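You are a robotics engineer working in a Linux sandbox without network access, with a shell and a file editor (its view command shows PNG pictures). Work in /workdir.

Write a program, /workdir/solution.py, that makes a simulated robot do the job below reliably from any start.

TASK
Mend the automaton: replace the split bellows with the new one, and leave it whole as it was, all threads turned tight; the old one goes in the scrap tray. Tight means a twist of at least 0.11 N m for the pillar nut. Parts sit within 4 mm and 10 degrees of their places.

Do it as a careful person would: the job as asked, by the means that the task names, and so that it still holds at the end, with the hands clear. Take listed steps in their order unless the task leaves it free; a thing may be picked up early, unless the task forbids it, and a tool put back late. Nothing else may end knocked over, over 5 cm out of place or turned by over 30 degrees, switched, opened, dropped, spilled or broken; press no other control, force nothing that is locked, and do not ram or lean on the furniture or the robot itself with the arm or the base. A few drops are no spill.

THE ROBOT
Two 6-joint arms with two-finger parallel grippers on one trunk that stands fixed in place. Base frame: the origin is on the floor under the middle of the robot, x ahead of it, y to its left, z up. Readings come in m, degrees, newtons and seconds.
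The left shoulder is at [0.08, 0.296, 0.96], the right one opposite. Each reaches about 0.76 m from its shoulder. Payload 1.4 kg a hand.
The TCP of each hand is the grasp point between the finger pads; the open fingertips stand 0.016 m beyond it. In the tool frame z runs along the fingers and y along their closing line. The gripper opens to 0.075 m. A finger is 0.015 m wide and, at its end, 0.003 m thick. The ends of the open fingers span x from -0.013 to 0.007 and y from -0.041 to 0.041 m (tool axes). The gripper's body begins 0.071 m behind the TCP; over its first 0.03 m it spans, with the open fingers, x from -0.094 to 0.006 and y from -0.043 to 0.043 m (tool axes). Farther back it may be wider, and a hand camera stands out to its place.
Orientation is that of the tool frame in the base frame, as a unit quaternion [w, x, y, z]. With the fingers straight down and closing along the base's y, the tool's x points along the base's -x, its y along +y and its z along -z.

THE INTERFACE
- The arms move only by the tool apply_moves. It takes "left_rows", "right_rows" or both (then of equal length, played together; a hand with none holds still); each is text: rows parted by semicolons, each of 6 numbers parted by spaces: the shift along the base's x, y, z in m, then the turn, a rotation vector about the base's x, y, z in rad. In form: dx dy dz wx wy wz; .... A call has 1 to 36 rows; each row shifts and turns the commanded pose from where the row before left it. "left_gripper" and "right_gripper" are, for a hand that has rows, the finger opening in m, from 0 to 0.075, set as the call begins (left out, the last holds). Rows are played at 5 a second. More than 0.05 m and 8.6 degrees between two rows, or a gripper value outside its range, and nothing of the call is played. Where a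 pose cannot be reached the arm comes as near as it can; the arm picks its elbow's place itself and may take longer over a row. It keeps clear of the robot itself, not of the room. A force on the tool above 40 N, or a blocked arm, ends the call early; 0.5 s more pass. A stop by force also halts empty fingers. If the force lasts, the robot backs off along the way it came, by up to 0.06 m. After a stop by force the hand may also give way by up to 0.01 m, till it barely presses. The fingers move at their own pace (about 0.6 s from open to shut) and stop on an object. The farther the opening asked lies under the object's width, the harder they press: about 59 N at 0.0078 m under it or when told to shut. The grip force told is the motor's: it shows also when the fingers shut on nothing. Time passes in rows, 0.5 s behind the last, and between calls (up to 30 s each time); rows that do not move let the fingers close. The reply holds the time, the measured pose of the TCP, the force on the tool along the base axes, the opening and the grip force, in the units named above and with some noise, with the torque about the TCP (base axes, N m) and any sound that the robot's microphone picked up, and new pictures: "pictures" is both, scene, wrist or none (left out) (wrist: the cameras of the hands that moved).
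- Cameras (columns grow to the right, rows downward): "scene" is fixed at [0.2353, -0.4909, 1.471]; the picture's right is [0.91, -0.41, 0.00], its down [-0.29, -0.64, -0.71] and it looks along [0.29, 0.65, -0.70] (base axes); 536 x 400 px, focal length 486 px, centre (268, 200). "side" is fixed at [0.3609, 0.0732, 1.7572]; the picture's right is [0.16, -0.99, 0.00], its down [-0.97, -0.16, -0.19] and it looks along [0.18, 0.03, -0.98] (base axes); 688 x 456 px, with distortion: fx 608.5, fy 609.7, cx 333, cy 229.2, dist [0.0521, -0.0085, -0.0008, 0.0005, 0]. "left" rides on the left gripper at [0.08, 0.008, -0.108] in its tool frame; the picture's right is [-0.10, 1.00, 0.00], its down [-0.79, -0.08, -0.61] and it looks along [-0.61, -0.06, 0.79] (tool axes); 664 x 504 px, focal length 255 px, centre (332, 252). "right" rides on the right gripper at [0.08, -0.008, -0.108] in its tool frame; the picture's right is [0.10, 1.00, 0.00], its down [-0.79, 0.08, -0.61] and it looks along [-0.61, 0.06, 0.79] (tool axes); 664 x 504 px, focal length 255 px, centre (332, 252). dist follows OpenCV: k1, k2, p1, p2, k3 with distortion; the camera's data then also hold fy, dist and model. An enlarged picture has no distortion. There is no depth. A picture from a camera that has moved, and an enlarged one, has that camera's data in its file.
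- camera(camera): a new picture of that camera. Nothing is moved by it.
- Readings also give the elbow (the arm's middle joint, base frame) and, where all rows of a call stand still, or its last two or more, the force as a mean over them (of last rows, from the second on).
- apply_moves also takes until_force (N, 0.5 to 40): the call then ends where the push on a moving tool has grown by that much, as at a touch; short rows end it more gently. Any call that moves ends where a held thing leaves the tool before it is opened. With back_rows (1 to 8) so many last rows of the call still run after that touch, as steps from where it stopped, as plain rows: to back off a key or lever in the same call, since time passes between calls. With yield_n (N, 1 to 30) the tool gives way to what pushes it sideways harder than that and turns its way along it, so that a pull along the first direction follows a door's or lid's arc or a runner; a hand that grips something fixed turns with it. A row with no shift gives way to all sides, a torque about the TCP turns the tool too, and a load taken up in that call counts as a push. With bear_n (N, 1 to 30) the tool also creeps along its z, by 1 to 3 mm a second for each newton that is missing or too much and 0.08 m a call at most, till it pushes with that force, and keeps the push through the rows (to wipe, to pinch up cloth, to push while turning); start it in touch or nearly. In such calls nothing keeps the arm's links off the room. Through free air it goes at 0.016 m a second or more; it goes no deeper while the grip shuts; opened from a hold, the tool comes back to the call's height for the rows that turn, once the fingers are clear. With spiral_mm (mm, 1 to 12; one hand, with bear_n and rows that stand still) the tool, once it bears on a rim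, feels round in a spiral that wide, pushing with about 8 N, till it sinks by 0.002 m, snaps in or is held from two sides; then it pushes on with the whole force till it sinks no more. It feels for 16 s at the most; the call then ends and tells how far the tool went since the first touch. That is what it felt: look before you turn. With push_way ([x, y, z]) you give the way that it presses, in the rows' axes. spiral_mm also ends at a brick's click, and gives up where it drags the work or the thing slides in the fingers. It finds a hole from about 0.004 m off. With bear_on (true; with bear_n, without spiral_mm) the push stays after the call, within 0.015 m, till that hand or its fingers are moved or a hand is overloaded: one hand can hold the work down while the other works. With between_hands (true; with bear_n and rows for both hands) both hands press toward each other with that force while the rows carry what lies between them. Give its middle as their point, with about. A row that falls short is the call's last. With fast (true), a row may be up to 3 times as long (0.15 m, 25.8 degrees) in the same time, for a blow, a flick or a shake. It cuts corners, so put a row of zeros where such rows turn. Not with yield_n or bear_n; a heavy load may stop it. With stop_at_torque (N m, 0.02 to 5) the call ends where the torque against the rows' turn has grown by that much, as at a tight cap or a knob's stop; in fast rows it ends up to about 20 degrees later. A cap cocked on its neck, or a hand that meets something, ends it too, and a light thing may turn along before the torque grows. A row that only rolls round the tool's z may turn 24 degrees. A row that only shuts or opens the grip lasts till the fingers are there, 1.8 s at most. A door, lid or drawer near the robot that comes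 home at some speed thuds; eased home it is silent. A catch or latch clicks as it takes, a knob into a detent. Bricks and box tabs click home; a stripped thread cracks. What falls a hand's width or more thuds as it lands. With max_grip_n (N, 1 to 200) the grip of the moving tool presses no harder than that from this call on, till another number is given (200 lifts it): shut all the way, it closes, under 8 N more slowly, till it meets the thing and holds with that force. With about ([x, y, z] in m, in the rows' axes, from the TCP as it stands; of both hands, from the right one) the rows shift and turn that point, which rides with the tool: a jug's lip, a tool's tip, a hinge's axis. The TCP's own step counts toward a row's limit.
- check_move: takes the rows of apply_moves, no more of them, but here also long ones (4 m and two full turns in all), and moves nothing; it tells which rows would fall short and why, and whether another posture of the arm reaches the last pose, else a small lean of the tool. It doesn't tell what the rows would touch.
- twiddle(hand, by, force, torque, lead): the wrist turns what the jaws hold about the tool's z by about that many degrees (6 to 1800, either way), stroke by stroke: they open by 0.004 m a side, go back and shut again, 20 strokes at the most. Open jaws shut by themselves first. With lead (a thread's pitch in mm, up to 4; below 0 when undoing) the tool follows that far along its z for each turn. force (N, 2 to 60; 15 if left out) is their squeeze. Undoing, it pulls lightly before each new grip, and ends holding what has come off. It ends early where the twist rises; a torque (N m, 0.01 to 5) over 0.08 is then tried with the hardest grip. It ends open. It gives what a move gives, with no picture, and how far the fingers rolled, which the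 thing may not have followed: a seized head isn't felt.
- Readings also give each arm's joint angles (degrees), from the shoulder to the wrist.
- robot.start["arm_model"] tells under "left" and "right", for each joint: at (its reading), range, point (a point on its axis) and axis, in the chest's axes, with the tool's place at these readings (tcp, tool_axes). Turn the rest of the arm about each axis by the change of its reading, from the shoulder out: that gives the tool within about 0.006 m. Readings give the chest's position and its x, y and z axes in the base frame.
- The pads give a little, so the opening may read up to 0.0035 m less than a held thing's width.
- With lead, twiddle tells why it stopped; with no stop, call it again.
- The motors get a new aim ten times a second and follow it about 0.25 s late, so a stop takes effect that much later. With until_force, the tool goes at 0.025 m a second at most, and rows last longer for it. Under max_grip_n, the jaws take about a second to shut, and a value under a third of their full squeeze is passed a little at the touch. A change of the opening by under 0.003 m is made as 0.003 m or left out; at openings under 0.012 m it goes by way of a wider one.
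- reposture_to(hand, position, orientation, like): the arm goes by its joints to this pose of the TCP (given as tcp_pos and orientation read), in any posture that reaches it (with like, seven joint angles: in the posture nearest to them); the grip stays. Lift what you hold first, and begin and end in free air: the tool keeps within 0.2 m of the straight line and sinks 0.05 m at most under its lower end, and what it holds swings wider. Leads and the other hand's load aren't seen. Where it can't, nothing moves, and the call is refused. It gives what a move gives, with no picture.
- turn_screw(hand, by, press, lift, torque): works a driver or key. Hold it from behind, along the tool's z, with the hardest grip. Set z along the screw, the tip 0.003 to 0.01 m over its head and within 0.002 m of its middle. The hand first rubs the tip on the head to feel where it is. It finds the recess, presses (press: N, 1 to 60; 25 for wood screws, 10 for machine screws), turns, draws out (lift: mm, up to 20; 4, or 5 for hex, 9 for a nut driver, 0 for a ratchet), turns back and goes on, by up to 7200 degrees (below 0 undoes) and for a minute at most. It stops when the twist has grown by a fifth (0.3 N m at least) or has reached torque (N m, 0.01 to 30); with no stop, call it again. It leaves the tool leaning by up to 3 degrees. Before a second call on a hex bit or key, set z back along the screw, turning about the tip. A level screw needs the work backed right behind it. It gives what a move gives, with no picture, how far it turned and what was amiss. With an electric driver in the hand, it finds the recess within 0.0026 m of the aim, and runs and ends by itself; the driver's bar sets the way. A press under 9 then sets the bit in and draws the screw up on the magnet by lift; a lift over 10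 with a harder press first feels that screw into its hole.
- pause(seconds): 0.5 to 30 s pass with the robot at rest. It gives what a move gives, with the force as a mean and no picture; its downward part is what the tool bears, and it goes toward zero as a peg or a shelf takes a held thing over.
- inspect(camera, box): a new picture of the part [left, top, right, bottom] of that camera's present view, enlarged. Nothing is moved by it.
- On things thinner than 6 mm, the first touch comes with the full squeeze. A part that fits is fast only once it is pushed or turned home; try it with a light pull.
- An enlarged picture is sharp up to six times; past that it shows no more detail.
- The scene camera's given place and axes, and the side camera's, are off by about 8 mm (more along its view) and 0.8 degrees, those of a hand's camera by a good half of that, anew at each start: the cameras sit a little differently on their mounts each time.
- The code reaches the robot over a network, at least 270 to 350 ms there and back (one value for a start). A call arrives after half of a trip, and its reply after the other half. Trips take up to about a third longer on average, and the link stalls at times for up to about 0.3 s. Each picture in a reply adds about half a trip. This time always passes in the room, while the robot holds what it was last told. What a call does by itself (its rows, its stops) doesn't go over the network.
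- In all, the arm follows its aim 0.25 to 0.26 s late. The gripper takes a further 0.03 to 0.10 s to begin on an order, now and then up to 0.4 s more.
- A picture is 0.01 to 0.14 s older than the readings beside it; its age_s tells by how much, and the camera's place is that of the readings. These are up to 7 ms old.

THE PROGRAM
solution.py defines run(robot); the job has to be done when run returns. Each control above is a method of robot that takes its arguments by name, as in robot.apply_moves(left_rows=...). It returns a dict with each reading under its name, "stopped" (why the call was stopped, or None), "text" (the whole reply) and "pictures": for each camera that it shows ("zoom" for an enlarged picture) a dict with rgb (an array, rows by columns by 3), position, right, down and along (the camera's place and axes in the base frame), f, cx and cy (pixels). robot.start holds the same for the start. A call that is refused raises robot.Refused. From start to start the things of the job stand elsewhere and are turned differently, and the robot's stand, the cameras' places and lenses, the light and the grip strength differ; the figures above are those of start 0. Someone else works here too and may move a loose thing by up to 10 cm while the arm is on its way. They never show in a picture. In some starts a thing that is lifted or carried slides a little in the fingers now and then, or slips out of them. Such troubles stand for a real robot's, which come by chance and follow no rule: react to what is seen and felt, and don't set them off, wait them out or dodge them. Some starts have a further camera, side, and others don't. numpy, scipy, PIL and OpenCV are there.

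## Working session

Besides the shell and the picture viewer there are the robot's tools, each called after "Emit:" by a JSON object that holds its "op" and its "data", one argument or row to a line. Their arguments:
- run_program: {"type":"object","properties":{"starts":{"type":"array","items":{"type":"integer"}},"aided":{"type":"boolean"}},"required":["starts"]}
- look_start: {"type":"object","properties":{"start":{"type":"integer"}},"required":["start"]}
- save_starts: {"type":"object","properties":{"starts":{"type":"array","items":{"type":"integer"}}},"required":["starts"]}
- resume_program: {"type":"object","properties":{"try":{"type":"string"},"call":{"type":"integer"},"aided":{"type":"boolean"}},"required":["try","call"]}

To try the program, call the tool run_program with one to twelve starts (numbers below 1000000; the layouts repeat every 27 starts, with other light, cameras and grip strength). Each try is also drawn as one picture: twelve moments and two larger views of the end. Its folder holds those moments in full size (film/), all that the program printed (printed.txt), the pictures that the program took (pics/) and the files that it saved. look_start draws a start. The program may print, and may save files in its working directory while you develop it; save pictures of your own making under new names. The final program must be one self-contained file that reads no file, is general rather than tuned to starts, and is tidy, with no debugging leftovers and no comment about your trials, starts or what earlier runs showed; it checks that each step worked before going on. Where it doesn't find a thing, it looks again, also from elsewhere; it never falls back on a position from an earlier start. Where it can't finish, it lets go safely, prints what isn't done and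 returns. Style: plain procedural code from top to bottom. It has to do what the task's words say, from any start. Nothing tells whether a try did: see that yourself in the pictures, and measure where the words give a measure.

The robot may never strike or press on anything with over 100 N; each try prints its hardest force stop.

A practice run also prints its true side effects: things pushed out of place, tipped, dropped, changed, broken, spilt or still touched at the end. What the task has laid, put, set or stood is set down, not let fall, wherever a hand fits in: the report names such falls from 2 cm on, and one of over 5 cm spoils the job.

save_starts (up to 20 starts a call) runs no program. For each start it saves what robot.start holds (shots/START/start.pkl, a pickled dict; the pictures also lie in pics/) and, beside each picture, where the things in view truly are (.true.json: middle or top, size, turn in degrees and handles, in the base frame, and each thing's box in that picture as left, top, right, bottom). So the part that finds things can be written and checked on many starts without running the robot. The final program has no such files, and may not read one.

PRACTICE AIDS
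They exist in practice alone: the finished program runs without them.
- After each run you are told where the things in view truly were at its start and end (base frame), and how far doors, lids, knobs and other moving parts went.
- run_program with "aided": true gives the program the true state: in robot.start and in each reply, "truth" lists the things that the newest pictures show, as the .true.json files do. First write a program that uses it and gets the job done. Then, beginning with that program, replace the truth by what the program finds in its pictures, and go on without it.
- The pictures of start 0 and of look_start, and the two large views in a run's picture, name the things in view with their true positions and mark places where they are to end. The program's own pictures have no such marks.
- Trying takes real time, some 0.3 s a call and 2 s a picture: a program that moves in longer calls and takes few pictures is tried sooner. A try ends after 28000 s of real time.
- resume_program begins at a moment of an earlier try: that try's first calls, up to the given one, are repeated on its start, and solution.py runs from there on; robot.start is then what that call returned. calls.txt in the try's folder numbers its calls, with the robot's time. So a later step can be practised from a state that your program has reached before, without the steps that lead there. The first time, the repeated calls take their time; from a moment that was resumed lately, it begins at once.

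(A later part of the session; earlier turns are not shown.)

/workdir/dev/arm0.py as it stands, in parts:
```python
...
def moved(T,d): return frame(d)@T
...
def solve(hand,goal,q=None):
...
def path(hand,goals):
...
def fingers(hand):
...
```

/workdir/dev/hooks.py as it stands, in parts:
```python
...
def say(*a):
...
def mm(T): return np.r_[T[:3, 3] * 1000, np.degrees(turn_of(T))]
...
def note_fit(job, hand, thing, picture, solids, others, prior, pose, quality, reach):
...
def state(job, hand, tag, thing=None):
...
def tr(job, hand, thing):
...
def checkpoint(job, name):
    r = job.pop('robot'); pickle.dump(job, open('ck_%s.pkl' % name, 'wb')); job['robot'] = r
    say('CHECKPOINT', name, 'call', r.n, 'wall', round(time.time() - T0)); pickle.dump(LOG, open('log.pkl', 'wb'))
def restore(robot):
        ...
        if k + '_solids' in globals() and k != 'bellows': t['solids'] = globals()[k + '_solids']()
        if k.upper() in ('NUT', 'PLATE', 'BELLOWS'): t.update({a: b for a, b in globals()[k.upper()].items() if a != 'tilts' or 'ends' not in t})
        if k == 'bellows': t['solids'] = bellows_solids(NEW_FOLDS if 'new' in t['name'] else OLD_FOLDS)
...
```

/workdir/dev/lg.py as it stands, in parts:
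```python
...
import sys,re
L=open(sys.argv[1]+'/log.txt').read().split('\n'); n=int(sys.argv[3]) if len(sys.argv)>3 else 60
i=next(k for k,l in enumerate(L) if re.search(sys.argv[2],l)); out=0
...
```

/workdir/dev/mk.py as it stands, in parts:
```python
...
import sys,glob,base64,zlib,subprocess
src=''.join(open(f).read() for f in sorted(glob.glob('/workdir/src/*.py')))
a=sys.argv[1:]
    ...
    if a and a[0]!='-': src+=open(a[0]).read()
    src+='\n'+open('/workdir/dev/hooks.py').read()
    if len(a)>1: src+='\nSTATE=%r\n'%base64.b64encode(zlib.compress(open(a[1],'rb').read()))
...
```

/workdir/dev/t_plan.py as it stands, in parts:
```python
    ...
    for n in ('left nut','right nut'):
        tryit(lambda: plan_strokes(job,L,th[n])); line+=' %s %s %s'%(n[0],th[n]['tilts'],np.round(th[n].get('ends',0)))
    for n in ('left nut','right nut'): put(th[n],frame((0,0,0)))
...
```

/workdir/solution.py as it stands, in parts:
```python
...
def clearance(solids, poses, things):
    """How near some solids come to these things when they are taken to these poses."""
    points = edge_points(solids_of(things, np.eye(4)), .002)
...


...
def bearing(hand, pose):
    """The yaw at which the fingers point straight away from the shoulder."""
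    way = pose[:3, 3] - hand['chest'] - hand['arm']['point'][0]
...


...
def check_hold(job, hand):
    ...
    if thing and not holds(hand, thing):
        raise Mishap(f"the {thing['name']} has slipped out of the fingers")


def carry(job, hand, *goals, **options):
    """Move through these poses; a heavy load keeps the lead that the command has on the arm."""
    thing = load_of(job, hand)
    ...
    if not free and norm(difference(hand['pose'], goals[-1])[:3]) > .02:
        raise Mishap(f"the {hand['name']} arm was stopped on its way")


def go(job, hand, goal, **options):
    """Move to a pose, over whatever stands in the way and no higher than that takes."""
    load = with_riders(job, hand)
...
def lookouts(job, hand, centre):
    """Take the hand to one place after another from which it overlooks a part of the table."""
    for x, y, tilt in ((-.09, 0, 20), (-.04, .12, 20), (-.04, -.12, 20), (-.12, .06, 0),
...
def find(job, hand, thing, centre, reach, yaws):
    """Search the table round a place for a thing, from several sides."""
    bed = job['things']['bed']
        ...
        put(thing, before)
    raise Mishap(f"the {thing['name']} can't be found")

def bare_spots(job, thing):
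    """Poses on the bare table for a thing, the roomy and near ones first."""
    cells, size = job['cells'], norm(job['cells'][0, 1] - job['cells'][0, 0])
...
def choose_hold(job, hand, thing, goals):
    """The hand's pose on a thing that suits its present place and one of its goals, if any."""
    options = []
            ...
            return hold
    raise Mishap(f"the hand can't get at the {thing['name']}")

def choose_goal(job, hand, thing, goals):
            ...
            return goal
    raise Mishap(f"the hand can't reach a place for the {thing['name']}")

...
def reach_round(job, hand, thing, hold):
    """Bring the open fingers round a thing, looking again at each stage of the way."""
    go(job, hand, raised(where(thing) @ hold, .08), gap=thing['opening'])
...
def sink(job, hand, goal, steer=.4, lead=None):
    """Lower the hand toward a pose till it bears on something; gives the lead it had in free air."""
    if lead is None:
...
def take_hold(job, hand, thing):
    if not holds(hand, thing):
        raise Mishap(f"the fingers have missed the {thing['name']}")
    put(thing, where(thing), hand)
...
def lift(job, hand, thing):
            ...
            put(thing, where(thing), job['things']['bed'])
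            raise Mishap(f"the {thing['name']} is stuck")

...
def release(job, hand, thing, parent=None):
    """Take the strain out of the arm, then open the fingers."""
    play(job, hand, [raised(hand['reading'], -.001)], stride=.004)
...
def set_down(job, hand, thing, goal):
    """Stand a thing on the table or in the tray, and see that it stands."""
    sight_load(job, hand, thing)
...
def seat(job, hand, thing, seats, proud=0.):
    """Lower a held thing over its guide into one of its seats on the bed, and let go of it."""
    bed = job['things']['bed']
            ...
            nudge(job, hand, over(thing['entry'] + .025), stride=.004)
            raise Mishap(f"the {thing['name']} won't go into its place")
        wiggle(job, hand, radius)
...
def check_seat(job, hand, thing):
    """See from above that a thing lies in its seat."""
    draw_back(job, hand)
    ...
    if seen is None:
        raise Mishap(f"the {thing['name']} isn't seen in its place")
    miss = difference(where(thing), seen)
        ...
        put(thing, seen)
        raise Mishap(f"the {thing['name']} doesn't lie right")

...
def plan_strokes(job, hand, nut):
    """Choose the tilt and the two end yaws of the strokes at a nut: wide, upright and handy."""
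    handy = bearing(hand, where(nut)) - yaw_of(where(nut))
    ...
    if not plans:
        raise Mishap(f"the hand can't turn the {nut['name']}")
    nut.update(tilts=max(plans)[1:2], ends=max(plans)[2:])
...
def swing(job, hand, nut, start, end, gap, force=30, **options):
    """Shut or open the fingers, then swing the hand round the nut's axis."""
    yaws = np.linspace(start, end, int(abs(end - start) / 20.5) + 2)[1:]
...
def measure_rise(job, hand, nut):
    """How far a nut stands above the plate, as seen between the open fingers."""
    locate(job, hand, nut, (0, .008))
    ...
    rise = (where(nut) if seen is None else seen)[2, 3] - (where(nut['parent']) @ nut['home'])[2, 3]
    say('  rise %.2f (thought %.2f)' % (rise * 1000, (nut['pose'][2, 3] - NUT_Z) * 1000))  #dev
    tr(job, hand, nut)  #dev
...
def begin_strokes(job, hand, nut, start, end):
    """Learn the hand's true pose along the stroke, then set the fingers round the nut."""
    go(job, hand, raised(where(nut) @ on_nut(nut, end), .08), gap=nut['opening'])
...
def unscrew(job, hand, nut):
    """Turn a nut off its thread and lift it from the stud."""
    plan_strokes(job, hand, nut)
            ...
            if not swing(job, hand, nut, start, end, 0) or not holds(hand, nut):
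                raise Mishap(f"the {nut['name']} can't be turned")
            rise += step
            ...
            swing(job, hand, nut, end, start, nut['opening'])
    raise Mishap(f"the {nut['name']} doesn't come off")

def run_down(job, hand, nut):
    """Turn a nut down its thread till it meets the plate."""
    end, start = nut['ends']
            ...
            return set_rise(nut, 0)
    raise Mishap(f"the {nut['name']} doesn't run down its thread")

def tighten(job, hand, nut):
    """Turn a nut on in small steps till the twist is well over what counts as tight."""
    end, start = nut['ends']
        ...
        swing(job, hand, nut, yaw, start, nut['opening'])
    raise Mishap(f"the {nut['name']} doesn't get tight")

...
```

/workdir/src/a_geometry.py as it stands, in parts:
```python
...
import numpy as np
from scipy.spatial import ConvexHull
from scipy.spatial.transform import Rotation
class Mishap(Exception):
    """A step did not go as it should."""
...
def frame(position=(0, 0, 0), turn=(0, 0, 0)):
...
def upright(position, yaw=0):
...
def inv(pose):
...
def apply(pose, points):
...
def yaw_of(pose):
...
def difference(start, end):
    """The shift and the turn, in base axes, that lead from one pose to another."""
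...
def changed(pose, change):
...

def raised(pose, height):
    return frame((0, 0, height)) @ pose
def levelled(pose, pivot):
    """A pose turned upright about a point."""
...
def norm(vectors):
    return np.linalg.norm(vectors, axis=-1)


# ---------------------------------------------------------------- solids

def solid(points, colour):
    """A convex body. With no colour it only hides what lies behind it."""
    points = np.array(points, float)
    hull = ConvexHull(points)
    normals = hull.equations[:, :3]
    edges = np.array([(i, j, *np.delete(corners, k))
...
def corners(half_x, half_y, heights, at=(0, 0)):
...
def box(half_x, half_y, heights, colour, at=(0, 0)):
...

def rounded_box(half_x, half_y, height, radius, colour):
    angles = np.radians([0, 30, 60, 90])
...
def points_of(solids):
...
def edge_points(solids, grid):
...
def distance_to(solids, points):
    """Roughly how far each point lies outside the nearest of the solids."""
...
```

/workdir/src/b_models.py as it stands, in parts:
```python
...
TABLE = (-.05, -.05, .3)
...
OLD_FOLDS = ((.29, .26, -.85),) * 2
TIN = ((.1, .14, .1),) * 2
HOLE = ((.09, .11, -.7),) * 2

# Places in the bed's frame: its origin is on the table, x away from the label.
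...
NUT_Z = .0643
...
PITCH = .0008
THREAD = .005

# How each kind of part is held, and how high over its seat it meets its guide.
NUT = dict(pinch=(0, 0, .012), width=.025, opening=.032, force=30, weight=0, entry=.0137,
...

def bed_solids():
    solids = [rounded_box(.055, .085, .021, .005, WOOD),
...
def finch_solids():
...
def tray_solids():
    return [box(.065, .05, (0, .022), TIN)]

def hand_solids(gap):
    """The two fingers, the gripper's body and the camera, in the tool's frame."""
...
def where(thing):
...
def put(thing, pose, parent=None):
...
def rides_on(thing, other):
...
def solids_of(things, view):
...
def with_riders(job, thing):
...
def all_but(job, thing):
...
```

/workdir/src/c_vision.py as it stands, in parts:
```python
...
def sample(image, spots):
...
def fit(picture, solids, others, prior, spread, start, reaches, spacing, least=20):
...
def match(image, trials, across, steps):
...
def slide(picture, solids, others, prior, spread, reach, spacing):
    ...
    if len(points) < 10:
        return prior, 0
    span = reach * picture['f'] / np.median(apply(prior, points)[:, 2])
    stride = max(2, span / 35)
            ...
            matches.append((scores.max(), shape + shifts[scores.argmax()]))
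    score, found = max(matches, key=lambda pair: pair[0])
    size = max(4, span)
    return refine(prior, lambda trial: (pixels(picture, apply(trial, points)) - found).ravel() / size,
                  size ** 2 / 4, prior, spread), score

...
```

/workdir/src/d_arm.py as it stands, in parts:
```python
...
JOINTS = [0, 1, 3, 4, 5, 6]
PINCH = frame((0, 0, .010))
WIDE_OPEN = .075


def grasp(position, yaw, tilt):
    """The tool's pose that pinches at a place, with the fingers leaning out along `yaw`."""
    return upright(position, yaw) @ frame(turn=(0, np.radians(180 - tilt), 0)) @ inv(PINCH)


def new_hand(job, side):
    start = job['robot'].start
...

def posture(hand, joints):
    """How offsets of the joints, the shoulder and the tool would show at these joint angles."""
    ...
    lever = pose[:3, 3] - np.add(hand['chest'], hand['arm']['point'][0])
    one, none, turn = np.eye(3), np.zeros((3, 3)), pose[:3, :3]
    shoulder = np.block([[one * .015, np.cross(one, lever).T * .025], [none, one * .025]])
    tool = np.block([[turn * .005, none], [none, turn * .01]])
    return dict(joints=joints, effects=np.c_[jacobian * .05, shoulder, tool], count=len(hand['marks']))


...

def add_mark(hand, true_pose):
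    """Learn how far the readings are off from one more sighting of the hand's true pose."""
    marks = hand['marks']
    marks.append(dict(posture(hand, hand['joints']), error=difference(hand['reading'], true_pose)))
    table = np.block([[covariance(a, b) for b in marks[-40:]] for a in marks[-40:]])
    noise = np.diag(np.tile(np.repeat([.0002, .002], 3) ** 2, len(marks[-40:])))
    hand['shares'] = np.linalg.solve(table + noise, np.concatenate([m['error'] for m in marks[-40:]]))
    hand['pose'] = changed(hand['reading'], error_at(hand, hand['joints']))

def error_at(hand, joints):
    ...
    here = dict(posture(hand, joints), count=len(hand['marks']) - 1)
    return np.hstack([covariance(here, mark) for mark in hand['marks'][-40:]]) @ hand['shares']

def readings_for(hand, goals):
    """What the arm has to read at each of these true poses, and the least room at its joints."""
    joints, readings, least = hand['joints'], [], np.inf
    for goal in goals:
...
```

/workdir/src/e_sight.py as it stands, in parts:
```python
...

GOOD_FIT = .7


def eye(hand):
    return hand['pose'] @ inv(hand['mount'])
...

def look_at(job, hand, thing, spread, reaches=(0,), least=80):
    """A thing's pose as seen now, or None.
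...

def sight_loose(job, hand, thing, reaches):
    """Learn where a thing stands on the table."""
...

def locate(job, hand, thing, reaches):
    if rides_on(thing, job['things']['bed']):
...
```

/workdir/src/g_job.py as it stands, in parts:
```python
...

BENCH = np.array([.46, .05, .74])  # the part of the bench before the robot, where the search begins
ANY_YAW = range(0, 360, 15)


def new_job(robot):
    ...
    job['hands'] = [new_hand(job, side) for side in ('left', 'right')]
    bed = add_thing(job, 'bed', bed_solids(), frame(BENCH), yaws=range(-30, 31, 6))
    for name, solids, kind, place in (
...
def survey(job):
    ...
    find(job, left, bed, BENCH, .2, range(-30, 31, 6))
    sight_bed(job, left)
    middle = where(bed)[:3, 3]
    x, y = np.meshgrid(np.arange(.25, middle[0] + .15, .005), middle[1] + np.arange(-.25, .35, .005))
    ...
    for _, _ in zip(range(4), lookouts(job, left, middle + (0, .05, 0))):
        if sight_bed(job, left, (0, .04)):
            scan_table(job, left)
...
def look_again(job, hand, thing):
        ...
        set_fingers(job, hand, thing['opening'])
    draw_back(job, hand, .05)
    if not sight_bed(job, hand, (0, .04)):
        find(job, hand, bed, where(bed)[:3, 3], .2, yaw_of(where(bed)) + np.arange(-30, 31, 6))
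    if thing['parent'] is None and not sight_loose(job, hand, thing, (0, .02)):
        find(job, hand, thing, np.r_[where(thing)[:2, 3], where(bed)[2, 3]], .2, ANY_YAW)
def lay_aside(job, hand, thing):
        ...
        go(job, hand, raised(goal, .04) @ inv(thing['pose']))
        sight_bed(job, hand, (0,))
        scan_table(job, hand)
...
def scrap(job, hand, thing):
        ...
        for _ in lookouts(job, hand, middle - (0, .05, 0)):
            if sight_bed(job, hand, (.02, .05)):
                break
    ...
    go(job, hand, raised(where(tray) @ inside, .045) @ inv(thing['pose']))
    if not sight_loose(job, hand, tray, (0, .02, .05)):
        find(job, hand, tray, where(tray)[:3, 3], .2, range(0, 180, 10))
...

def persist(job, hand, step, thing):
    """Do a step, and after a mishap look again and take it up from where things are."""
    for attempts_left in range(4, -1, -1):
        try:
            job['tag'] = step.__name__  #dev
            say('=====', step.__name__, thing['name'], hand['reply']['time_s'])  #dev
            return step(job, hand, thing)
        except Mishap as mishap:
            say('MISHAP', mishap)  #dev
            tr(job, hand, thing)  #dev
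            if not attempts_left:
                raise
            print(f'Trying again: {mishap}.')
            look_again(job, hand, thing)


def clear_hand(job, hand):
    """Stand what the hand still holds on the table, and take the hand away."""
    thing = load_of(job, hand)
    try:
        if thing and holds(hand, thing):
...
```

```bash
cd /workdir && cp -r src dev/src_014 && python3 - <<'E'
def sub(f,a,b,n=1):
    s=open('src/'+f).read(); assert s.count(a)>=1,(f,a); open('src/'+f,'w').write(s.replace(a,b) if n==0 else s.replace(a,b,n))
# ---- geometry
sub('a_geometry.py','from scipy.spatial import ConvexHull','from scipy.linalg import block_diag\nfrom scipy.spatial import ConvexHull')
sub('a_geometry.py','def raised(pose, height):','''def between(start, end, share):
    """A pose on the way from one to another; the yaw never passes through the back."""
    first, last = [inv(upright(pose[:3, 3], yaw_of(pose))) @ pose for pose in (start, end)]
    place = (1 - share) * start[:3, 3] + share * end[:3, 3]
    yaw = (1 - share) * yaw_of(start) + share * yaw_of(end)
    return upright(place, yaw) @ changed(first, share * difference(first, last))


def raised(pose, height):''')
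sub('a_geometry.py','''    return np.linalg.norm(vectors, axis=-1)
''','''    return np.linalg.norm(vectors, axis=-1)


PINCH = frame((0, 0, .010))


def grasp(position, yaw, tilt):
    """The tool's pose that pinches at a place, with the fingers leaning out along `yaw`."""
    return upright(position, yaw) @ frame(turn=(0, np.radians(180 - tilt), 0)) @ inv(PINCH)
''')
sub('a_geometry.py','def rounded_box(','''def rounded_sheet(half_x, half_y, heights, radius, colour):
    angles = np.radians([0, 30, 60, 90])
    return solid(np.vstack([corners(half_x - radius * (1 - np.cos(a)), half_y - radius * (1 - np.sin(a)), heights)
                            for a in angles]), colour)


def rounded_box(''')
sub('d_arm.py','PINCH = frame((0, 0, .010))\n','')
sub('d_arm.py','''def grasp(position, yaw, tilt):
    """The tool's pose that pinches at a place, with the fingers leaning out along `yaw`."""
    return upright(position, yaw) @ frame(turn=(0, np.radians(180 - tilt), 0)) @ inv(PINCH)


''','')
# ---- models
sub('b_models.py','TIN = ((.1, .14, .1),) * 2\nHOLE = ((.09, .11, -.7),) * 2\n','RIM = ((.1, .14, .6),) * 2\nTIN = ((.1, .14, -.1),) * 2\n')
s=open('src/b_models.py').read()
i=s.index('# How each kind of part'); j=s.index('def bed_solids')
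s=s[:i]+'''NUT_PINCH = (0, 0, .012)
ANY_YAW = range(0, 360, 15)


def round_holds(pinch, tilts):
    return [(3 * tilt, grasp(pinch, yaw, tilt)) for tilt in tilts for yaw in ANY_YAW]


def plate_holds():
    """Holds across the plate, as near to its middle as the finch allows, the firmest first."""
    holds = []
    for rank, tilt in enumerate((0, 5, 10, -20, -25, -30, 15, 20, 25, 30)):
        lean = np.radians(abs(tilt))
        y, yaw = (-.008 - .06 * np.tan(lean), -90) if tilt >= 0 else (.029, 90)
        holds.append((100 * rank, grasp((0, y, .0065 * np.cos(lean) + .007 * np.sin(lean) - .003), yaw, tilt)))
    return holds


# How each kind of part is held, and how high over its seat it meets its guide.
NUT = dict(holds=round_holds(NUT_PINCH, range(15, 41, 5)),
           width=.025, opening=.032, force=30, weight=0, entry=.0137)
PLATE = dict(holds=plate_holds(),
             width=.046, opening=.062, force=200, weight=3, entry=.0174)
BELLOWS = dict(holds=round_holds((0, 0, .0435), range(20, 46, 5)),
               width=.0064, opening=.022, force=200, weight=0, entry=.007)


'''+s[j:]
s=s.replace("THREAD = .005\n\nNUT_PINCH","THREAD = .005\nNUT_PINCH")
s=s.replace("    return [box(.065, .05, (0, .022), TIN)]","""    return [rounded_sheet(.066, .051, (.0205, .0215), .01, RIM),
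            rounded_sheet(.0636, .0486, (.021, .0216), .0076, TIN),
            box(.06, .045, (0, .0205), (TABLE, TABLE))]""")
open('src/b_models.py','w').write(s)
# ---- arm
sub('d_arm.py','''def add_mark(hand, true_pose):
    """Learn how far the readings are off from one more sighting of the hand's true pose."""
    marks = hand['marks']
    marks.append(dict(posture(hand, hand['joints']), error=difference(hand['reading'], true_pose)))
    table = np.block([[covariance(a, b) for b in marks[-40:]] for a in marks[-40:]])
    noise = np.diag(np.tile(np.repeat([.0002, .002], 3) ** 2, len(marks[-40:])))
    hand['shares'] = np.linalg.solve(table + noise, np.concatenate([m['error'] for m in marks[-40:]]))
''','''def add_mark(hand, true_pose, lever):
    """Learn how far the readings are off from one more sighting of the hand's true pose.

    `lever` leads to the hand from what it has seen: the longer, the less sure the sighting.
    """
    blur = swing_effects(lever, .0002, .002 + .04 * norm(lever))
    hand['marks'].append(dict(posture(hand, hand['joints']), noise=blur @ blur.T,
                              error=difference(hand['reading'], true_pose)))
    marks = hand['marks'][-MARKS_KEPT:]
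    table = np.block([[covariance(a, b) for b in marks] for a in marks])
    hand['shares'] = np.linalg.solve(table + block_diag(*[mark['noise'] for mark in marks]),
                                     np.concatenate([mark['error'] for mark in marks]))
''')
sub('d_arm.py',"hand['marks'][-40:]]) @","hand['marks'][-MARKS_KEPT:]]) @")
sub('d_arm.py',"WIDE_OPEN = .075\n","WIDE_OPEN = .075\nMARKS_KEPT = 60\n")
sub('d_arm.py','''    one, none, turn = np.eye(3), np.zeros((3, 3)), pose[:3, :3]
    shoulder = np.block([[one * .015, np.cross(one, lever).T * .025], [none, one * .025]])
    tool = np.block([[turn * .005, none], [none, turn * .01]])
    return dict(joints=joints, effects=np.c_[jacobian * .05, shoulder, tool], count=len(hand['marks']))
''','''    effects = np.c_[jacobian * .05, swing_effects(lever, .015, .025),
                    block_diag(pose[:3, :3] * .005, pose[:3, :3] * .01)]
    return dict(joints=joints, effects=effects, count=len(hand['marks']))
''')
sub('d_arm.py','def posture(hand, joints):','''def swing_effects(lever, shift, turn):
    """How a shift and a turn at one end of a lever show at its other end."""
    one = np.eye(3)
    return np.block([[one * shift, np.cross(one, lever).T * turn], [one * 0, one * turn]])


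def posture(hand, joints):''')
sub('d_arm.py',"joints, readings, least = hand['joints'], [], np.inf","joints, readings, least = hand['joints'] * (1, 1, 1, 1, 1, 0), [], np.inf")
# ---- sight
s=open('src/e_sight.py').read()
i=s.index('def look_at('); j=s.index('def sight_loose')
s=s[:i]+'''def look_at(job, hand, thing, spread, reaches, least=80):
    """A thing's pose as seen now, or None.

    `spread` is how well its place and its turn are known, `reaches` how far off it
    is looked for, and `least` how many points of its edges have to be in view.
    """
    solids = solids_of(with_riders(job, thing), where(thing))
    others = in_view(job, hand, all_but(job, thing))
    prior = inv(eye(hand)) @ where(thing)
    spread = np.repeat(spread, 6 // len(spread))
    extent = points_of([body for body in solids if body['fitted']])
    spacing = norm(np.ptp(extent, axis=0)) / 100
    stages = np.array([2.2, 1.4, .7, .4]) * max(spacing, .001)
    for reach in reaches:
        picture = zoom(job, hand, apply(prior, extent + np.sign(extent - extent.mean(0)) * (reach + .001)))
        pose, quality = fit(picture, solids, others, prior, spread, prior, stages, spacing, least)
        if quality < .92:
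            start = slide(picture, solids, others, prior, spread, reach, 2 * spacing)
            other = fit(picture, solids, others, prior, spread, start, stages, spacing, least)
            if other[1] > quality + .02:
                pose, quality = other
        note_fit(job, hand, thing, picture, solids, others, prior, pose, quality, reach)  #dev
        if quality > GOOD_FIT:
            return eye(hand) @ pose
    return None


def sight_bed(job, hand, reaches=NEAR):
    """Learn the hand's true pose from the bed, or the bed's new place if it was moved."""
    bed = job['things']['bed']
    seen = look_at(job, hand, bed, (.02, .1), reaches, 150)
    if seen is None:
        return False
    from_bed = inv(seen) @ hand['pose']
    nearest = frame(np.clip(from_bed[:3, 3], (-.055, -.085, 0), (.055, .085, .08)))
    lever = hand['pose'][:3, 3] - (seen @ nearest)[:3, 3]
    surprise = np.abs(difference(where(bed) @ nearest, seen @ nearest))
    limit = (.012 if len(hand['marks']) > 3 else .04) + .04 * norm(lever)
    if surprise[2] > limit:
        return False
    if norm(surprise[:2]) > limit or surprise[5] > 7 * limit:
        seen = levelled(seen, hand['pose'][:3, 3])
        put(bed, raised(seen, where(bed)[2, 3] - seen[2, 3]))
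        say('BED MOVED', mm(where(bed)))  #dev
    add_mark(hand, where(bed) @ from_bed, lever)
    return True


'''+s[j:]
s=s.replace("GOOD_FIT = .7\n","GOOD_FIT = .7\nNEAR = (.005, .015)\nFAR = (.012, .025, .05)\n")
s=s.replace("def sight_loose(job, hand, thing, reaches):","def sight_loose(job, hand, thing, reaches=NEAR):").replace("def locate(job, hand, thing, reaches):","def locate(job, hand, thing, reaches=NEAR):")
open('src/e_sight.py','w').write(s)
sub('c_vision.py',"        return prior, 0\n    span","        return prior\n    span")
sub('c_vision.py',"    score, found = max(matches, key=lambda pair: pair[0])","    found = max(matches, key=lambda pair: pair[0])[1]")
sub('c_vision.py',"size ** 2 / 4, prior, spread), score","size ** 2 / 4, prior, spread)")
E
cat > src/f_moves.py <<'E'
# ---------------------------------------------------------------- finding a way

def clearance(solids, poses, things):
    """How near some solids come to these things when they are taken to these poses."""
    points = edge_points(solids_of(things, np.eye(4)), .002)
    return min(distance_to(solids, apply(inv(pose), points)).min() for pose in poses)


def suits(job, hand, thing, pose):
    """Whether the arm reaches a pose by this thing and above it, and the open hand fits there."""
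    return (readings_for(hand, [pose, raised(pose, .06)])[1] > 3
            and clearance(hand_solids(thing['opening']), [pose], all_but(job, thing)) > .0005)


def bearing(hand, pose):
    """The yaw at which the fingers point straight away from the shoulder."""
    way = pose[:3, 3] - hand['chest'] - hand['arm']['point'][0]
    return np.degrees(np.arctan2(way[1], way[0]))


def awkwardness(hand, pose):
    return abs((yaw_of(pose) - bearing(hand, pose) + 180) % 360 - 180)


def within_reach(hand, pose):
    """A pose, drawn in toward the shoulder as far as the arm needs."""
    outward = upright((0, 0, 0), bearing(hand, pose))[:3, 0]
    trials = (frame(-shift * outward) @ pose for shift in np.arange(0, .16, .015))
    return next((trial for trial in trials if readings_for(hand, [trial])[1] > 0), pose)


def load_of(job, hand):
    return next((thing for thing in job['things'].values() if thing['parent'] is hand), None)


def holds(hand, thing):
    return -.004 < hand['gap'] - thing['width'] < .004


def check_hold(job, hand):
    thing = load_of(job, hand)
    if thing and not holds(hand, thing):
        raise Mishap(f"the {thing['name']} has slipped out of the fingers")


def carry(job, hand, *goals, **options):
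    """Move through these poses; a heavy load keeps the lead that the command has on the arm."""
    thing = load_of(job, hand)
    lead = difference(hand['reading'], hand['command']) * bool(thing and thing['weight'])
    commands = [changed(reading, lead) for reading in readings_for(hand, goals)[0]]
    free = play(job, hand, commands, **options)
    check_hold(job, hand)
    if not free and norm(difference(hand['pose'], goals[-1])[:3]) > .02:
        raise Mishap(f"the {hand['name']} arm was stopped on its way")


def go(job, hand, goal, **options):
    """Move to a pose, over whatever stands in the way and no higher than that takes."""
    load = with_riders(job, hand)
    solids = hand_solids(hand['gap']) + solids_of(load, hand['pose'])
    table = where(job['things']['bed'])[2, 3]
    for height in np.arange(.035, .18, .015):
        start, end = [raised(pose, max(0, table + height - apply(pose, points_of(solids))[:, 2].min()))
                      for pose in (hand['pose'], goal)]
        way = [within_reach(hand, between(start, end, share)) for share in np.linspace(0, 1, 7)]
        steps = [between(a, b, share) for a, b in zip(way, way[1:]) for share in np.linspace(0, 1, 5)]
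        if clearance(solids, steps, all_but(job, hand)) > .015:
            break
    up, down = [within_reach(hand, between(a, b, .5)) for a, b in ((hand['pose'], start), (end, goal))]
    say('  go height %.3f' % height)  #dev
    carry(job, hand, up, *way, down, within_reach(hand, goal), stride=.015 if load else .03, rest=1, **options)


def draw_back(job, hand, height=.03):
    carry(job, hand, within_reach(hand, raised(hand['pose'], height)), stride=.01, rest=1)


def park(job, hand):
    go(job, hand, grasp((.3, np.sign(hand['arm']['point'][0][1]) * .33, 1.), 0, 10))


def lookouts(job, hand, centre):
    """Take the hand to one place after another from which it overlooks a part of the table."""
    for x, y, tilt in ((-.09, 0, 20), (-.04, .12, 20), (-.04, -.12, 20), (-.12, .06, 0),
                       (.03, 0, 30), (-.12, -.06, 0), (0, .2, 30), (0, -.2, 30)):
        pose = grasp(np.maximum(centre + (x, y, .22), (.28, -1, 0)), 0, tilt)
        if readings_for(hand, [pose])[1] > 3:
            go(job, hand, pose, gap=None if load_of(job, hand) else WIDE_OPEN)
            yield pose


def find(job, hand, thing, centre, reach, yaws):
    """Search the table round a place for a thing, from several sides."""
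    bed = job['things']['bed']
    solids = solids_of(with_riders(job, thing), where(thing))
    spacing = norm(np.ptp(points_of(solids), axis=0)) / 25
    for _ in lookouts(job, hand, centre):
        if thing is not bed:
            sight_bed(job, hand, FAR)
        picture, before = wide_picture(job, hand), where(thing)
        for pose in comb(picture, eye(hand), solids, in_view(job, hand, all_but(job, thing)),
                         centre, reach, yaws, spacing):
            put(thing, pose)
            seen = look_at(job, hand, thing, (.02, .1), (.015,))
            if seen is not None:
                put(thing, levelled(seen, hand['pose'][:3, 3]))
                say('FOUND', thing['name'], mm(where(thing)))  #dev
                return
        put(thing, before)
    raise Mishap(f"the {thing['name']} can't be found")


def bare_spots(job, thing):
    """Poses on the bare table for a thing, the roomy and near ones first."""
    cells, size = job['cells'], norm(job['cells'][0, 1] - job['cells'][0, 0])
    clear = distance_to(solids_of(all_but(job, thing), np.eye(4)), cells.reshape(-1, 3) + (0, 0, .003))
    bare = cv2.medianBlur(job['bare'].astype(np.uint8), 3) & (clear.reshape(cells.shape[:2]) > 0)
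    room = cv2.distanceTransform(np.pad(bare[1:-1, 1:-1], 1), cv2.DIST_L2, 5) * size
    rim, places, spots = edge_points(thing['solids'], .01), cells[::4, ::4].reshape(-1, 3), []
    for yaw in (0, -30, 30, -60, 60):
        pose = upright((0, 0, 0), yaw_of(where(thing)) + yaw)
        margins = sample(room, (apply(pose, rim)[:, None] + places - cells[0, 0])[..., :2] / size).min(0)
        costs = norm(places - where(thing)[:3, 3]) - 5 * np.minimum(margins, .04) + .001 * abs(yaw)
        spots += [(cost, frame(place) @ pose)
                  for cost, place, margin in zip(costs, places, margins) if margin > .02]
    return [pose for _, pose in sorted(spots, key=lambda spot: spot[0])]


# ---------------------------------------------------------------- taking and placing

def choose_hold(job, hand, thing, goals):
    """The hand's pose on a thing that suits its present place and one of its goals, if any."""
    options = []
    for cost, hold in thing['holds']:
        ends = [goal @ hold for goal in goals or [where(thing)]]
        for end in sorted(ends, key=lambda pose: awkwardness(hand, pose))[:3]:
            poses = (where(thing) @ hold, end)
            options.append((cost + max(awkwardness(hand, pose) for pose in poses), hold, poses))
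    for _, hold, poses in sorted(options, key=lambda option: option[0])[:200]:
        if all(suits(job, hand, thing, pose) for pose in poses):
            say('HOLD', thing['name'], 'yaw %.0f tilt %.0f' % (yaw_of(poses[0]), np.degrees(np.arccos(-hold[2, 2]))))  #dev
            return hold
    raise Mishap(f"the hand can't get at the {thing['name']}")


def choose_goal(job, hand, thing, goals):
    for goal in goals[:300]:
        if suits(job, hand, thing, goal @ inv(thing['pose'])):
            return goal
    raise Mishap(f"the hand can't reach a place for the {thing['name']}")


def handiest(hand, thing, goals):
    return sorted(goals, key=lambda goal: awkwardness(hand, goal @ inv(thing['pose'])))


def reach_round(job, hand, thing, hold):
    """Bring the open fingers round a thing, looking again at each stage of the way."""
    go(job, hand, raised(where(thing) @ hold, .08), gap=thing['opening'])
    if not rides_on(thing, job['things']['bed']):
        sight_bed(job, hand, FAR[:1])
    locate(job, hand, thing, FAR)
    above = where(thing) @ hold
    carry(job, hand, raised(above, .06), raised(above, .025), stride=.015, rest=1)
    locate(job, hand, thing)
    settle(job, hand, raised(where(thing) @ hold, .02), .001)
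    nudge(job, hand, where(thing) @ hold, stride=.007)
    locate(job, hand, thing)
    settle(job, hand, where(thing) @ hold)
    state(job, hand, 'round', thing)  #dev


def sink(job, hand, goal, steer=.4, lead=None):
    """Lower the hand toward a pose till it bears on something; gives the lead it had in free air."""
    if lead is None:
        lead = hand['command'][2, 3] - hand['reading'][2, 3]
    while (hand['command'][2, 3] - hand['reading'][2, 3] > min(lead, 1) - .006
           and hand['pose'][2, 3] > goal[2, 3] - .02):
        change = steer * difference(hand['pose'], goal)
        change[2] = -.002
        free = play(job, hand, [changed(hand['command'], change)])
        state(job, hand, 'sink')  #dev
        check_hold(job, hand)
        if not free:
            break
    return lead


def take_hold(job, hand, thing, hold):
    """Note that the shut fingers have a thing, in the middle between them."""
    if not holds(hand, thing):
        raise Mishap(f"the fingers have missed the {thing['name']}")
    put(thing, where(thing), hand)
    thing['pose'][1, 3] -= (thing['pose'] @ hold @ PINCH)[1, 3]


def lift(job, hand, thing):
    start = hand['pose']
    for height in (.008, .016, .024, .032):
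        nudge(job, hand, raised(start, height), stride=.004, rest=2)
        state(job, hand, 'lift')  #dev
        check_hold(job, hand)
        if hand['force'][2] < -5 - thing['weight']:
            travel(job, hand, start, stride=.004)
            set_fingers(job, hand, thing['opening'])
            put(thing, where(thing), job['things']['bed'])
            raise Mishap(f"the {thing['name']} is stuck")


def pick(job, hand, thing, goals=()):
    hold = choose_hold(job, hand, thing, goals)
    flat = thing['parent'] is None and thing['name'] == 'plate'
    reach_round(job, hand, thing, raised(hold, .006 * flat))
    if flat:
        sink(job, hand, where(thing) @ hold)
    set_fingers(job, hand, 0, thing['force'])
    state(job, hand, 'closed', thing)  #dev
    take_hold(job, hand, thing, hold)
    lift(job, hand, thing)


def sight_load(job, hand, thing):
    """Learn how a thing lies in the fingers now, for it may have slid or swung in them."""
    before = thing['pose']
    seen = look_at(job, hand, thing, (.001, .03), (.002,))
    for angle in (0, 10, -10, 20, -20, 35, -35):
        if seen is None:
            thing['pose'] = PINCH @ frame(turn=(0, np.radians(angle), 0)) @ inv(PINCH) @ before
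            seen = look_at(job, hand, thing, (.004, .15), (.008,))
    thing['pose'] = before if seen is None else inv(hand['pose']) @ seen
    tr(job, hand, thing)  #dev
    return seen is not None


def release(job, hand, thing, parent=None):
    """Take the strain out of the arm, then open the fingers."""
    play(job, hand, [raised(hand['reading'], -.001)], stride=.004)
    put(thing, where(thing), parent)
    set_fingers(job, hand, thing['opening'])
    state(job, hand, 'open', thing)  #dev


def set_down(job, hand, thing, goal):
    """Stand a thing on the table or in the tray, and see that it stands."""
    sight_load(job, hand, thing)
    pose = goal @ inv(thing['pose'])
    carry(job, hand, raised(pose, .018), stride=.008)
    sink(job, hand, pose)
    release(job, hand, thing)
    put(thing, levelled(where(thing), hand['pose'][:3, 3]))
    draw_back(job, hand)
    locate(job, hand, thing)


def seat(job, hand, thing, seats, proud=0.):
    """Lower a held thing over its guide into one of its seats on the bed, and let go of it."""
    bed = job['things']['bed']
    goals = handiest(hand, thing, [where(bed) @ pose for pose in seats])
    home = inv(where(bed)) @ choose_goal(job, hand, thing, goals)

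    def over(height):
        return raised(where(bed) @ home, height) @ inv(thing['pose'])

    def look(reaches):
        locate(job, hand, bed, reaches)
        if not sight_load(job, hand, thing) or not suits(job, hand, thing, over(thing['entry'])):
            raise Mishap(f"the {thing['name']} has moved in the fingers")

    sight_load(job, hand, thing)
    go(job, hand, over(thing['entry'] + .03))
    look(FAR)
    carry(job, hand, over(thing['entry'] + .025), over(thing['entry'] + .01), stride=.008)
    look(NEAR)
    for height in np.linspace(.006, .003, 6):
        nudge(job, hand, over(thing['entry'] + height), .7)
        check_hold(job, hand)
        locate(job, hand, bed)
        miss = difference(where(thing), where(bed) @ home)
        state(job, hand, 'aim', thing)  #dev
        if norm(miss[:2]) + .05 * abs(miss[5]) < .0008:
            break
    lead = sink(job, hand, over(proud))
    for tries in range(99):
        if hand['pose'][2, 3] < over(proud + .003)[2, 3]:
            say('SEATED', thing['name'], 'variant', job['variant'], 'tries', tries)  #dev
            break
        if tries == (2 if job['variant'] else 12):
            nudge(job, hand, over(thing['entry'] + .025), stride=.004)
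            raise Mishap(f"the {thing['name']} won't go into its place")
        locate(job, hand, bed)
        state(job, hand, 'stall', thing)  #dev
        if job['variant']:
            play(job, hand, [], rest=3, bear_n=4, spiral_mm=4, push_way=[0, 0, -1])
            say('SPIRAL', hand['reply']['stopped'], hand['reply']['text'].split('\n')[:2], hand['reply']['text'].split('\n')[-2:])  #dev
            hand['command'] = hand['reading']
            state(job, hand, 'spiral', thing)  #dev
            check_hold(job, hand)
            lead = 0
        else:
            change = difference(hand['pose'], over(proud))
            change[:3] = change[:3] * (1, 1, 0) + .00015 * tries * np.array([np.cos(2.4 * tries), np.sin(2.4 * tries), 0])
            play(job, hand, [changed(hand['command'], change + (0, 0, .002, 0, 0, 0))])
            state(job, hand, 'shift', thing)  #dev
        sink(job, hand, over(proud), .3 * (not job['variant']), lead)
    release(job, hand, thing, bed)
    thing['pose'] = raised(home, proud)


def check_seat(job, hand, thing):
    """See from above that a thing lies in its seat."""
    draw_back(job, hand)
    locate(job, hand, job['things']['bed'])
    seen = look_at(job, hand, thing, (.003, .1), NEAR)
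    tr(job, hand, thing)  #dev
    if seen is None:
        raise Mishap(f"the {thing['name']} isn't seen in its place")
    miss = difference(where(thing), seen)
    if norm(miss[:3]) > .003 or norm(miss[3:]) > np.radians(5):
        put(thing, seen, job['things']['bed'])
        raise Mishap(f"the {thing['name']} doesn't lie right")


# ---------------------------------------------------------------- the nuts

def plan_strokes(job, hand, nut):
    """Choose the tilt and the two end yaws of the strokes at a nut: wide, upright and handy."""
    handy = bearing(hand, where(nut)) - yaw_of(where(nut))
    yaws = handy + np.arange(-70, 81, 10)
    plans = []
    for tilt in (15, 20, 25, 30, 35):
        good = [suits(job, hand, nut, where(nut) @ grasp(NUT_PINCH, yaw, tilt)) for yaw in yaws]
        plans += [(yaws[b] - yaws[a] - 4 * tilt - .2 * abs((yaws[a] + yaws[b]) / 2 - handy), tilt, yaws[a], yaws[b])
                  for b in range(len(yaws)) for a in range(max(0, b - 11), b - 3) if all(good[a:b + 1])]
    if not plans:
        raise Mishap(f"the hand can't turn the {nut['name']}")
    nut.update(tilt=max(plans)[1], ends=max(plans)[2:])
    say('PLAN', max(plans))  #dev


def on_nut(nut, yaw):
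    return grasp(NUT_PINCH, yaw, nut['tilt'])


def swing(job, hand, nut, start, end, gap, force=30, **options):
    """Shut or open the fingers, then swing the hand round the nut's axis."""
    yaws = np.linspace(start, end, int(abs(end - start) / 20.5) + 2)[1:]
    return travel(job, hand, *[where(nut) @ on_nut(nut, yaw) for yaw in yaws], gap=gap,
                  wait=2 if gap else 4, max_grip_n=force, fast=True, turn=25, **options)


def set_rise(nut, rise):
    nut['pose'] = raised(nut['home'], np.clip(rise, 0, THREAD))


def measure_rise(job, hand, nut):
    """How far a nut stands above the plate, as seen between the open fingers."""
    locate(job, hand, nut)
    seen = look_at(job, hand, nut, (.0004, .0004, .003, .01, .01, .01), (.003,))
    rise = (where(nut) if seen is None else seen)[2, 3] - (where(nut['parent']) @ nut['home'])[2, 3]
    say('  rise %.2f (thought %.2f)' % (rise * 1000, (nut['pose'][2, 3] - NUT_Z) * 1000))  #dev
    tr(job, hand, nut)  #dev
    set_rise(nut, rise)
    return rise


def begin_strokes(job, hand, nut, start, end):
    """Learn the hand's true pose along the stroke, then set the fingers round the nut."""
    go(job, hand, raised(where(nut) @ on_nut(nut, end), .08), gap=nut['opening'])
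    locate(job, hand, nut, FAR)
    for yaw in (end, (start + end) / 2):
        carry(job, hand, raised(where(nut) @ on_nut(nut, yaw), .03), rest=1)
        sight_bed(job, hand)
    reach_round(job, hand, nut, on_nut(nut, start))
    for a, b in ((start, end), (end, start)):
        swing(job, hand, nut, a, b, nut['opening'], rest=1)
        sight_bed(job, hand)


def unscrew(job, hand, nut):
    """Turn a nut off its thread and lift it from the stud."""
    plan_strokes(job, hand, nut)
    start, end = nut['ends']
    step = (end - start) / 360 * PITCH
    begin_strokes(job, hand, nut, start, end)
    for _ in range(8):
        rise = measure_rise(job, hand, nut)
        lack = THREAD + 1.2 * PITCH - min(rise, THREAD)
        for left in range(int(min(lack, 3 * PITCH) / step), -1, -1):
            if not swing(job, hand, nut, start, end, 0) or not holds(hand, nut):
                raise Mishap(f"the {nut['name']} can't be turned")
            rise += step
            set_rise(nut, rise)
            if lack < 3 * PITCH and not left:
                take_hold(job, hand, nut, on_nut(nut, end))
                return lift(job, hand, nut)
            swing(job, hand, nut, end, start, nut['opening'])
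    raise Mishap(f"the {nut['name']} doesn't come off")


def run_down(job, hand, nut):
    """Turn a nut down its thread till it meets the plate."""
    end, start = nut['ends']
    step = (start - end) / 360 * PITCH
    rise = measure_rise(job, hand, nut)
    for _ in range(8):
        for _ in range(int(3 * PITCH / step)):
            set_rise(nut, rise - .001)
            free = swing(job, hand, nut, start, end, 0, 20, stop_at_torque=.15)
            state(job, hand, 'cw', nut)  #dev
            rise -= step
            swing(job, hand, nut, yaw_of(inv(where(nut)) @ hand['pose']), start, nut['opening'])
            if not free:
                break
        set_rise(nut, rise)
        rise = measure_rise(job, hand, nut)
        if not free and rise < .0015:
            return set_rise(nut, 0)
    raise Mishap(f"the {nut['name']} doesn't run down its thread")


def tighten(job, hand, nut):
    """Turn a nut on in small steps till the twist is well over what counts as tight."""
    end, start = nut['ends']
    for _ in range(5):
        set_fingers(job, hand, 0, 33)
        twists = [0]
        for yaw in np.arange(start, end, -3)[1:]:
            travel(job, hand, where(nut) @ on_nut(nut, yaw), rest=2)
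            state(job, hand, 'tight', nut)  #dev
            twists.append(hand['torque'][2])
            if holds(hand, nut) and min(twists[-2:]) > .27:
                set_fingers(job, hand, nut['opening'])
                return
        swing(job, hand, nut, yaw, start, nut['opening'])
    raise Mishap(f"the {nut['name']} doesn't get tight")


E
python3 - <<'E'
def sub(f,a,b,n=1):
    s=open('/workdir/src/'+f).read(); assert s.count(a)>=1,(f,a); open('/workdir/src/'+f,'w').write(s.replace(a,b) if n==0 else s.replace(a,b,n))
sub('f_moves.py','min(lead, 1) - .006','lead - .006')
g='g_job.py'
sub(g,"ANY_YAW = range(0, 360, 15)\n","")
sub(g,", frame(BENCH), yaws=range(-30, 31, 6))",", frame(BENCH))\n    job['variant'] = int(robot.start['pictures']['left']['rgb'].sum() % 2)  #dev")
sub(g,"    sight_bed(job, left)\n","    locate(job, left, bed, FAR[1:])\n")
sub(g,"if sight_bed(job, left, (0, .04)):","if sight_bed(job, left, FAR):")
sub(g,"    draw_back(job, hand, .05)\n    if not sight_bed(job, hand, (0, .04)):","    draw_back(job, hand, np.clip(where(bed)[2, 3] + .16 - hand['pose'][2, 3], 0, .05))\n    if not sight_bed(job, hand, FAR):")
sub(g,"not sight_loose(job, hand, thing, (0, .02))","not sight_loose(job, hand, thing, FAR[:2])")
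sub(g,"sight_bed(job, hand, (0,))","sight_bed(job, hand, FAR[:1])")
sub(g,"if sight_bed(job, hand, (.02, .05)):","if sight_bed(job, hand, FAR[1:]):")
sub(g,"sight_loose(job, hand, tray, (0, .02, .05))","sight_loose(job, hand, tray, FAR)")
s=open('/workdir/src/'+g).read(); i=s.index('def persist'); j=s.index('def clear_hand')
s=s[:i]+'''def persist(job, hand, step, thing):
    """Do a step, and after a mishap look again and take it up from where things are."""
    for attempt in range(ATTEMPTS):
        try:
            job['tag'] = step.__name__  #dev
            say('=====', step.__name__, thing['name'], hand['reply']['time_s'])  #dev
            if attempt:
                look_again(job, hand, thing)
            if attempt > 1 and thing['parent'] is hand:
                lay_aside(job, hand, thing)
            return step(job, hand, thing)
        except Mishap as mishap:
            say('MISHAP', mishap)  #dev
            tr(job, hand, thing)  #dev
            if attempt == ATTEMPTS - 1:
                raise
            print(f'Trying again: {mishap}.')


'''+s[j:]
s=s.replace("where the search begins\n","where the search begins\nATTEMPTS = 6\n")
open('/workdir/src/'+g,'w').write(s)
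s=open('/workdir/dev/hooks.py').read()
s=s.replace("t.update({a: b for a, b in globals()[k.upper()].items() if a != 'tilts' or 'ends' not in t})","t.update(globals()[k.upper()])")
open('/workdir/dev/hooks.py','w').write(s)
s=open('/workdir/dev/t_plan.py').read()
s=s.replace("th[n]['tilts']","th[n].get('tilt')")
open('/workdir/dev/t_plan.py','w').write(s)
E
python3 dev/mk.py - && python3 - <<'E'
import sys; sys.path.insert(0,'/workdir')
from solution import *
f=dict(solids=finch_solids(),pose=np.eye(4),parent=None)
for c,h in PLATE['holds']:
    print(c,(h@PINCH)[:3,3]*1000,[round(1000*clearance(hand_solids(g),[raised(h,z) for z in (0,.01,.02,.03,.04,.05,.06)],[f]),1) for g in (.046,.062)], apply(h,points_of(hand_solids(.05)))[:,2].min())
E
(python3 dev/t_plan.py 0 > /tmp/p0 & python3 dev/t_plan.py 1 > /tmp/p1; wait; cat /tmp/p0 /tmp/p1)
```

```text
0 [ 0.  -8.   3.5] [np.float64(4.9), np.float64(7.2)] -0.003000000000000001
100 [  0.   -13.25   4.09] [np.float64(5.0), np.float64(7.0)] -0.0030000000000000027
200 [  0.   -18.58   4.62] [np.float64(5.0), np.float64(5.2)] -0.0030000000000000027
300 [ 0.  29.   5.5] [np.float64(1.7), np.float64(4.0)] -0.0030000000000000027
400 [ 0.   29.    5.85] [np.float64(1.7), np.float64(3.4)] -0.0030000000000000027
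500 [ 0.   29.    6.13] [np.float64(1.6), np.float64(3.4)] -0.0030000000000000027
600 [  0.   -24.08   5.09] [np.float64(2.9), np.float64(2.9)] -0.0030000000000000027
700 [  0.   -29.84   5.5 ] [np.float64(1.6), np.float64(1.6)] -0.002999999999999999
800 [  0.   -35.98   5.85] [np.float64(-0.4), np.float64(-0.4)] -0.002999999999999999
900 [  0.   -42.64   6.13] [np.float64(-2.0), np.float64(-2.0)] -0.0030000000000000027
 0 bed [0.53 0.14] new [0.64 0.17] l 15 [-52.  58.] r 15 [-75.  25.] plate  -90/10 old   30/35 new    9/30 4s
 2 bed [0.43 0.04] new [0.49 0.22] l 15 [-48.  52.] r 15 [-91.  19.] plate  -90/ 0 old   45/20 new   18/20 2s
 4 bed [0.53 0.14] new [0.6  0.29] l 15 [-52.  58.] r 15 [-75.  25.] plate  -90/10 old   30/35 new  -24/20 4s
 6 bed [0.43 0.09] new [0.47 0.29] l 15 [-52.  58.] r 15 [-86.  24.] plate  -90/ 0 old   45/20 new   -4/20 2s
 8 bed [0.43 0.09] new [0.5  0.23] l 15 [-52.  58.] r 15 [-86.  24.] plate  -90/ 0 old   45/20 new   25/20 2s
10 bed [0.43 0.09] new [0.55 0.2 ] l 15 [-52.  58.] r 15 [-86.  24.] plate  -90/ 0 old   45/20 new  -44/20 2s
12 bed [0.53 0.09] new [0.67 0.17] l 15 [-47.  63.] r 25 [-80.  20.] plate   90/20 old   30/30 new  -28/35 4s
14 bed [0.53 0.09] new [0.42 0.15] l 15 [-47.  63.] r 25 [-80.  20.] plate   90/20 old   30/30 new   22/20 4s
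16 bed [0.48 0.04] new [0.55 0.18] l 15 [-55.  55.] r 20 [-87.  13.] plate  -90/10 old   30/20 new   27/20 2s
18 bed [0.48 0.04] new [0.5  0.17] l 15 [-55.  55.] r 20 [-87.  13.] plate  -90/10 old   30/20 new    9/20 3s
 1 bed [0.43 0.04] new [ 0.57 -0.01] l 15 [-48.  52.] r 15 [-91.  19.] plate  -90/ 0 old   45/20 new  -12/30 2s
 3 bed [0.43 0.14] new [0.57 0.3 ] l 15 [-55.  55.] r 15 [-81.  29.] plate  -90/ 0 old   45/20 new  -25/20 2s
 5 bed [0.48 0.09] new [0.36 0.26] l 15 [-49.  61.] r 15 [-83.  27.] plate  -90/ 0 old   45/20 new  -14/20 2s
 7 bed [0.53 0.09] new [0.59 0.31] l 15 [-47.  63.] r 25 [-80.  20.] plate   90/20 old   30/30 new   -7/20 4s
 9 bed [0.53 0.04] new [0.57 0.28] l 15 [-53.  47.] r 30 [-74.   6.] plate   90/20 old   30/25 new  -25/25 4s
11 bed [0.53 0.09] new [0.55 0.28] l 15 [-47.  63.] r 25 [-80.  20.] plate   90/20 old   30/30 new  -42/20 3s
13 bed [0.43 0.09] new [0.53 0.23] l 15 [-52.  58.] r 15 [-86.  24.] plate  -90/ 0 old   45/20 new  -25/20 2s
15 bed [0.43 0.04] new [0.49 0.24] l 15 [-48.  52.] r 15 [-91.  19.] plate  -90/ 0 old   45/20 new   38/20 2s
17 bed [0.48 0.09] new [0.62 0.12] l 15 [-49.  61.] r 15 [-83.  27.] plate  -90/ 0 old   45/20 new   13/30 3s
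19 bed [0.48 0.04] new [0.5  0.22] l 15 [-55.  55.] r 20 [-87.  13.] plate  -90/10 old   30/20 new   38/20 2s
```

```bash
cd /workdir && sed -i 's/enumerate((0, 5, 10, -20, -25, -30, 15, 20, 25, 30))/enumerate((0, 5, 10, -20, -25, -30, 15, 20, -15))/; s/(-.008 - .06 \* np.tan(lean), -90) if tilt >= 0 else (.029, 90)/(-.009 - .065 * np.tan(lean), -90) if tilt >= 0 else (.031, 90)/' src/b_models.py && python3 dev/mk.py -
cat > dev/sm.py <<'E'
"""sm.py RUNPREFIX: one-glance summary of each try"""
import sys,glob,re
for d in sorted(glob.glob('/workdir/runs/%s_*'%sys.argv[1]),key=lambda d:int(d.split('start')[-1])):
    try: L=open(d+'/log.txt').read().split('\n')
    except Exception: print(d,'no log'); continue
    out=[]
    for l in L:
        if l.startswith('CHECKPOINT'): out.append('|%s@%s'%(l.split()[1],l.split()[3]))
        elif re.match('MISHAP|GAVE|BED MOVED|SEATED|END|.*Error',l): out.append(re.sub(r'\s+',' ',l).replace('MISHAP the','!').replace('SEATED','S').replace('variant ','v').replace(' tries ','/')[:70])
        elif l.startswith('STOP') and 'torque grew' not in l: out.append('STOP:'+re.sub(r'.*hand\)?:? ','',l,1)[:40])
    print(d.split('/')[-1],' '.join(out))
E
```

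```text
(no output)
```

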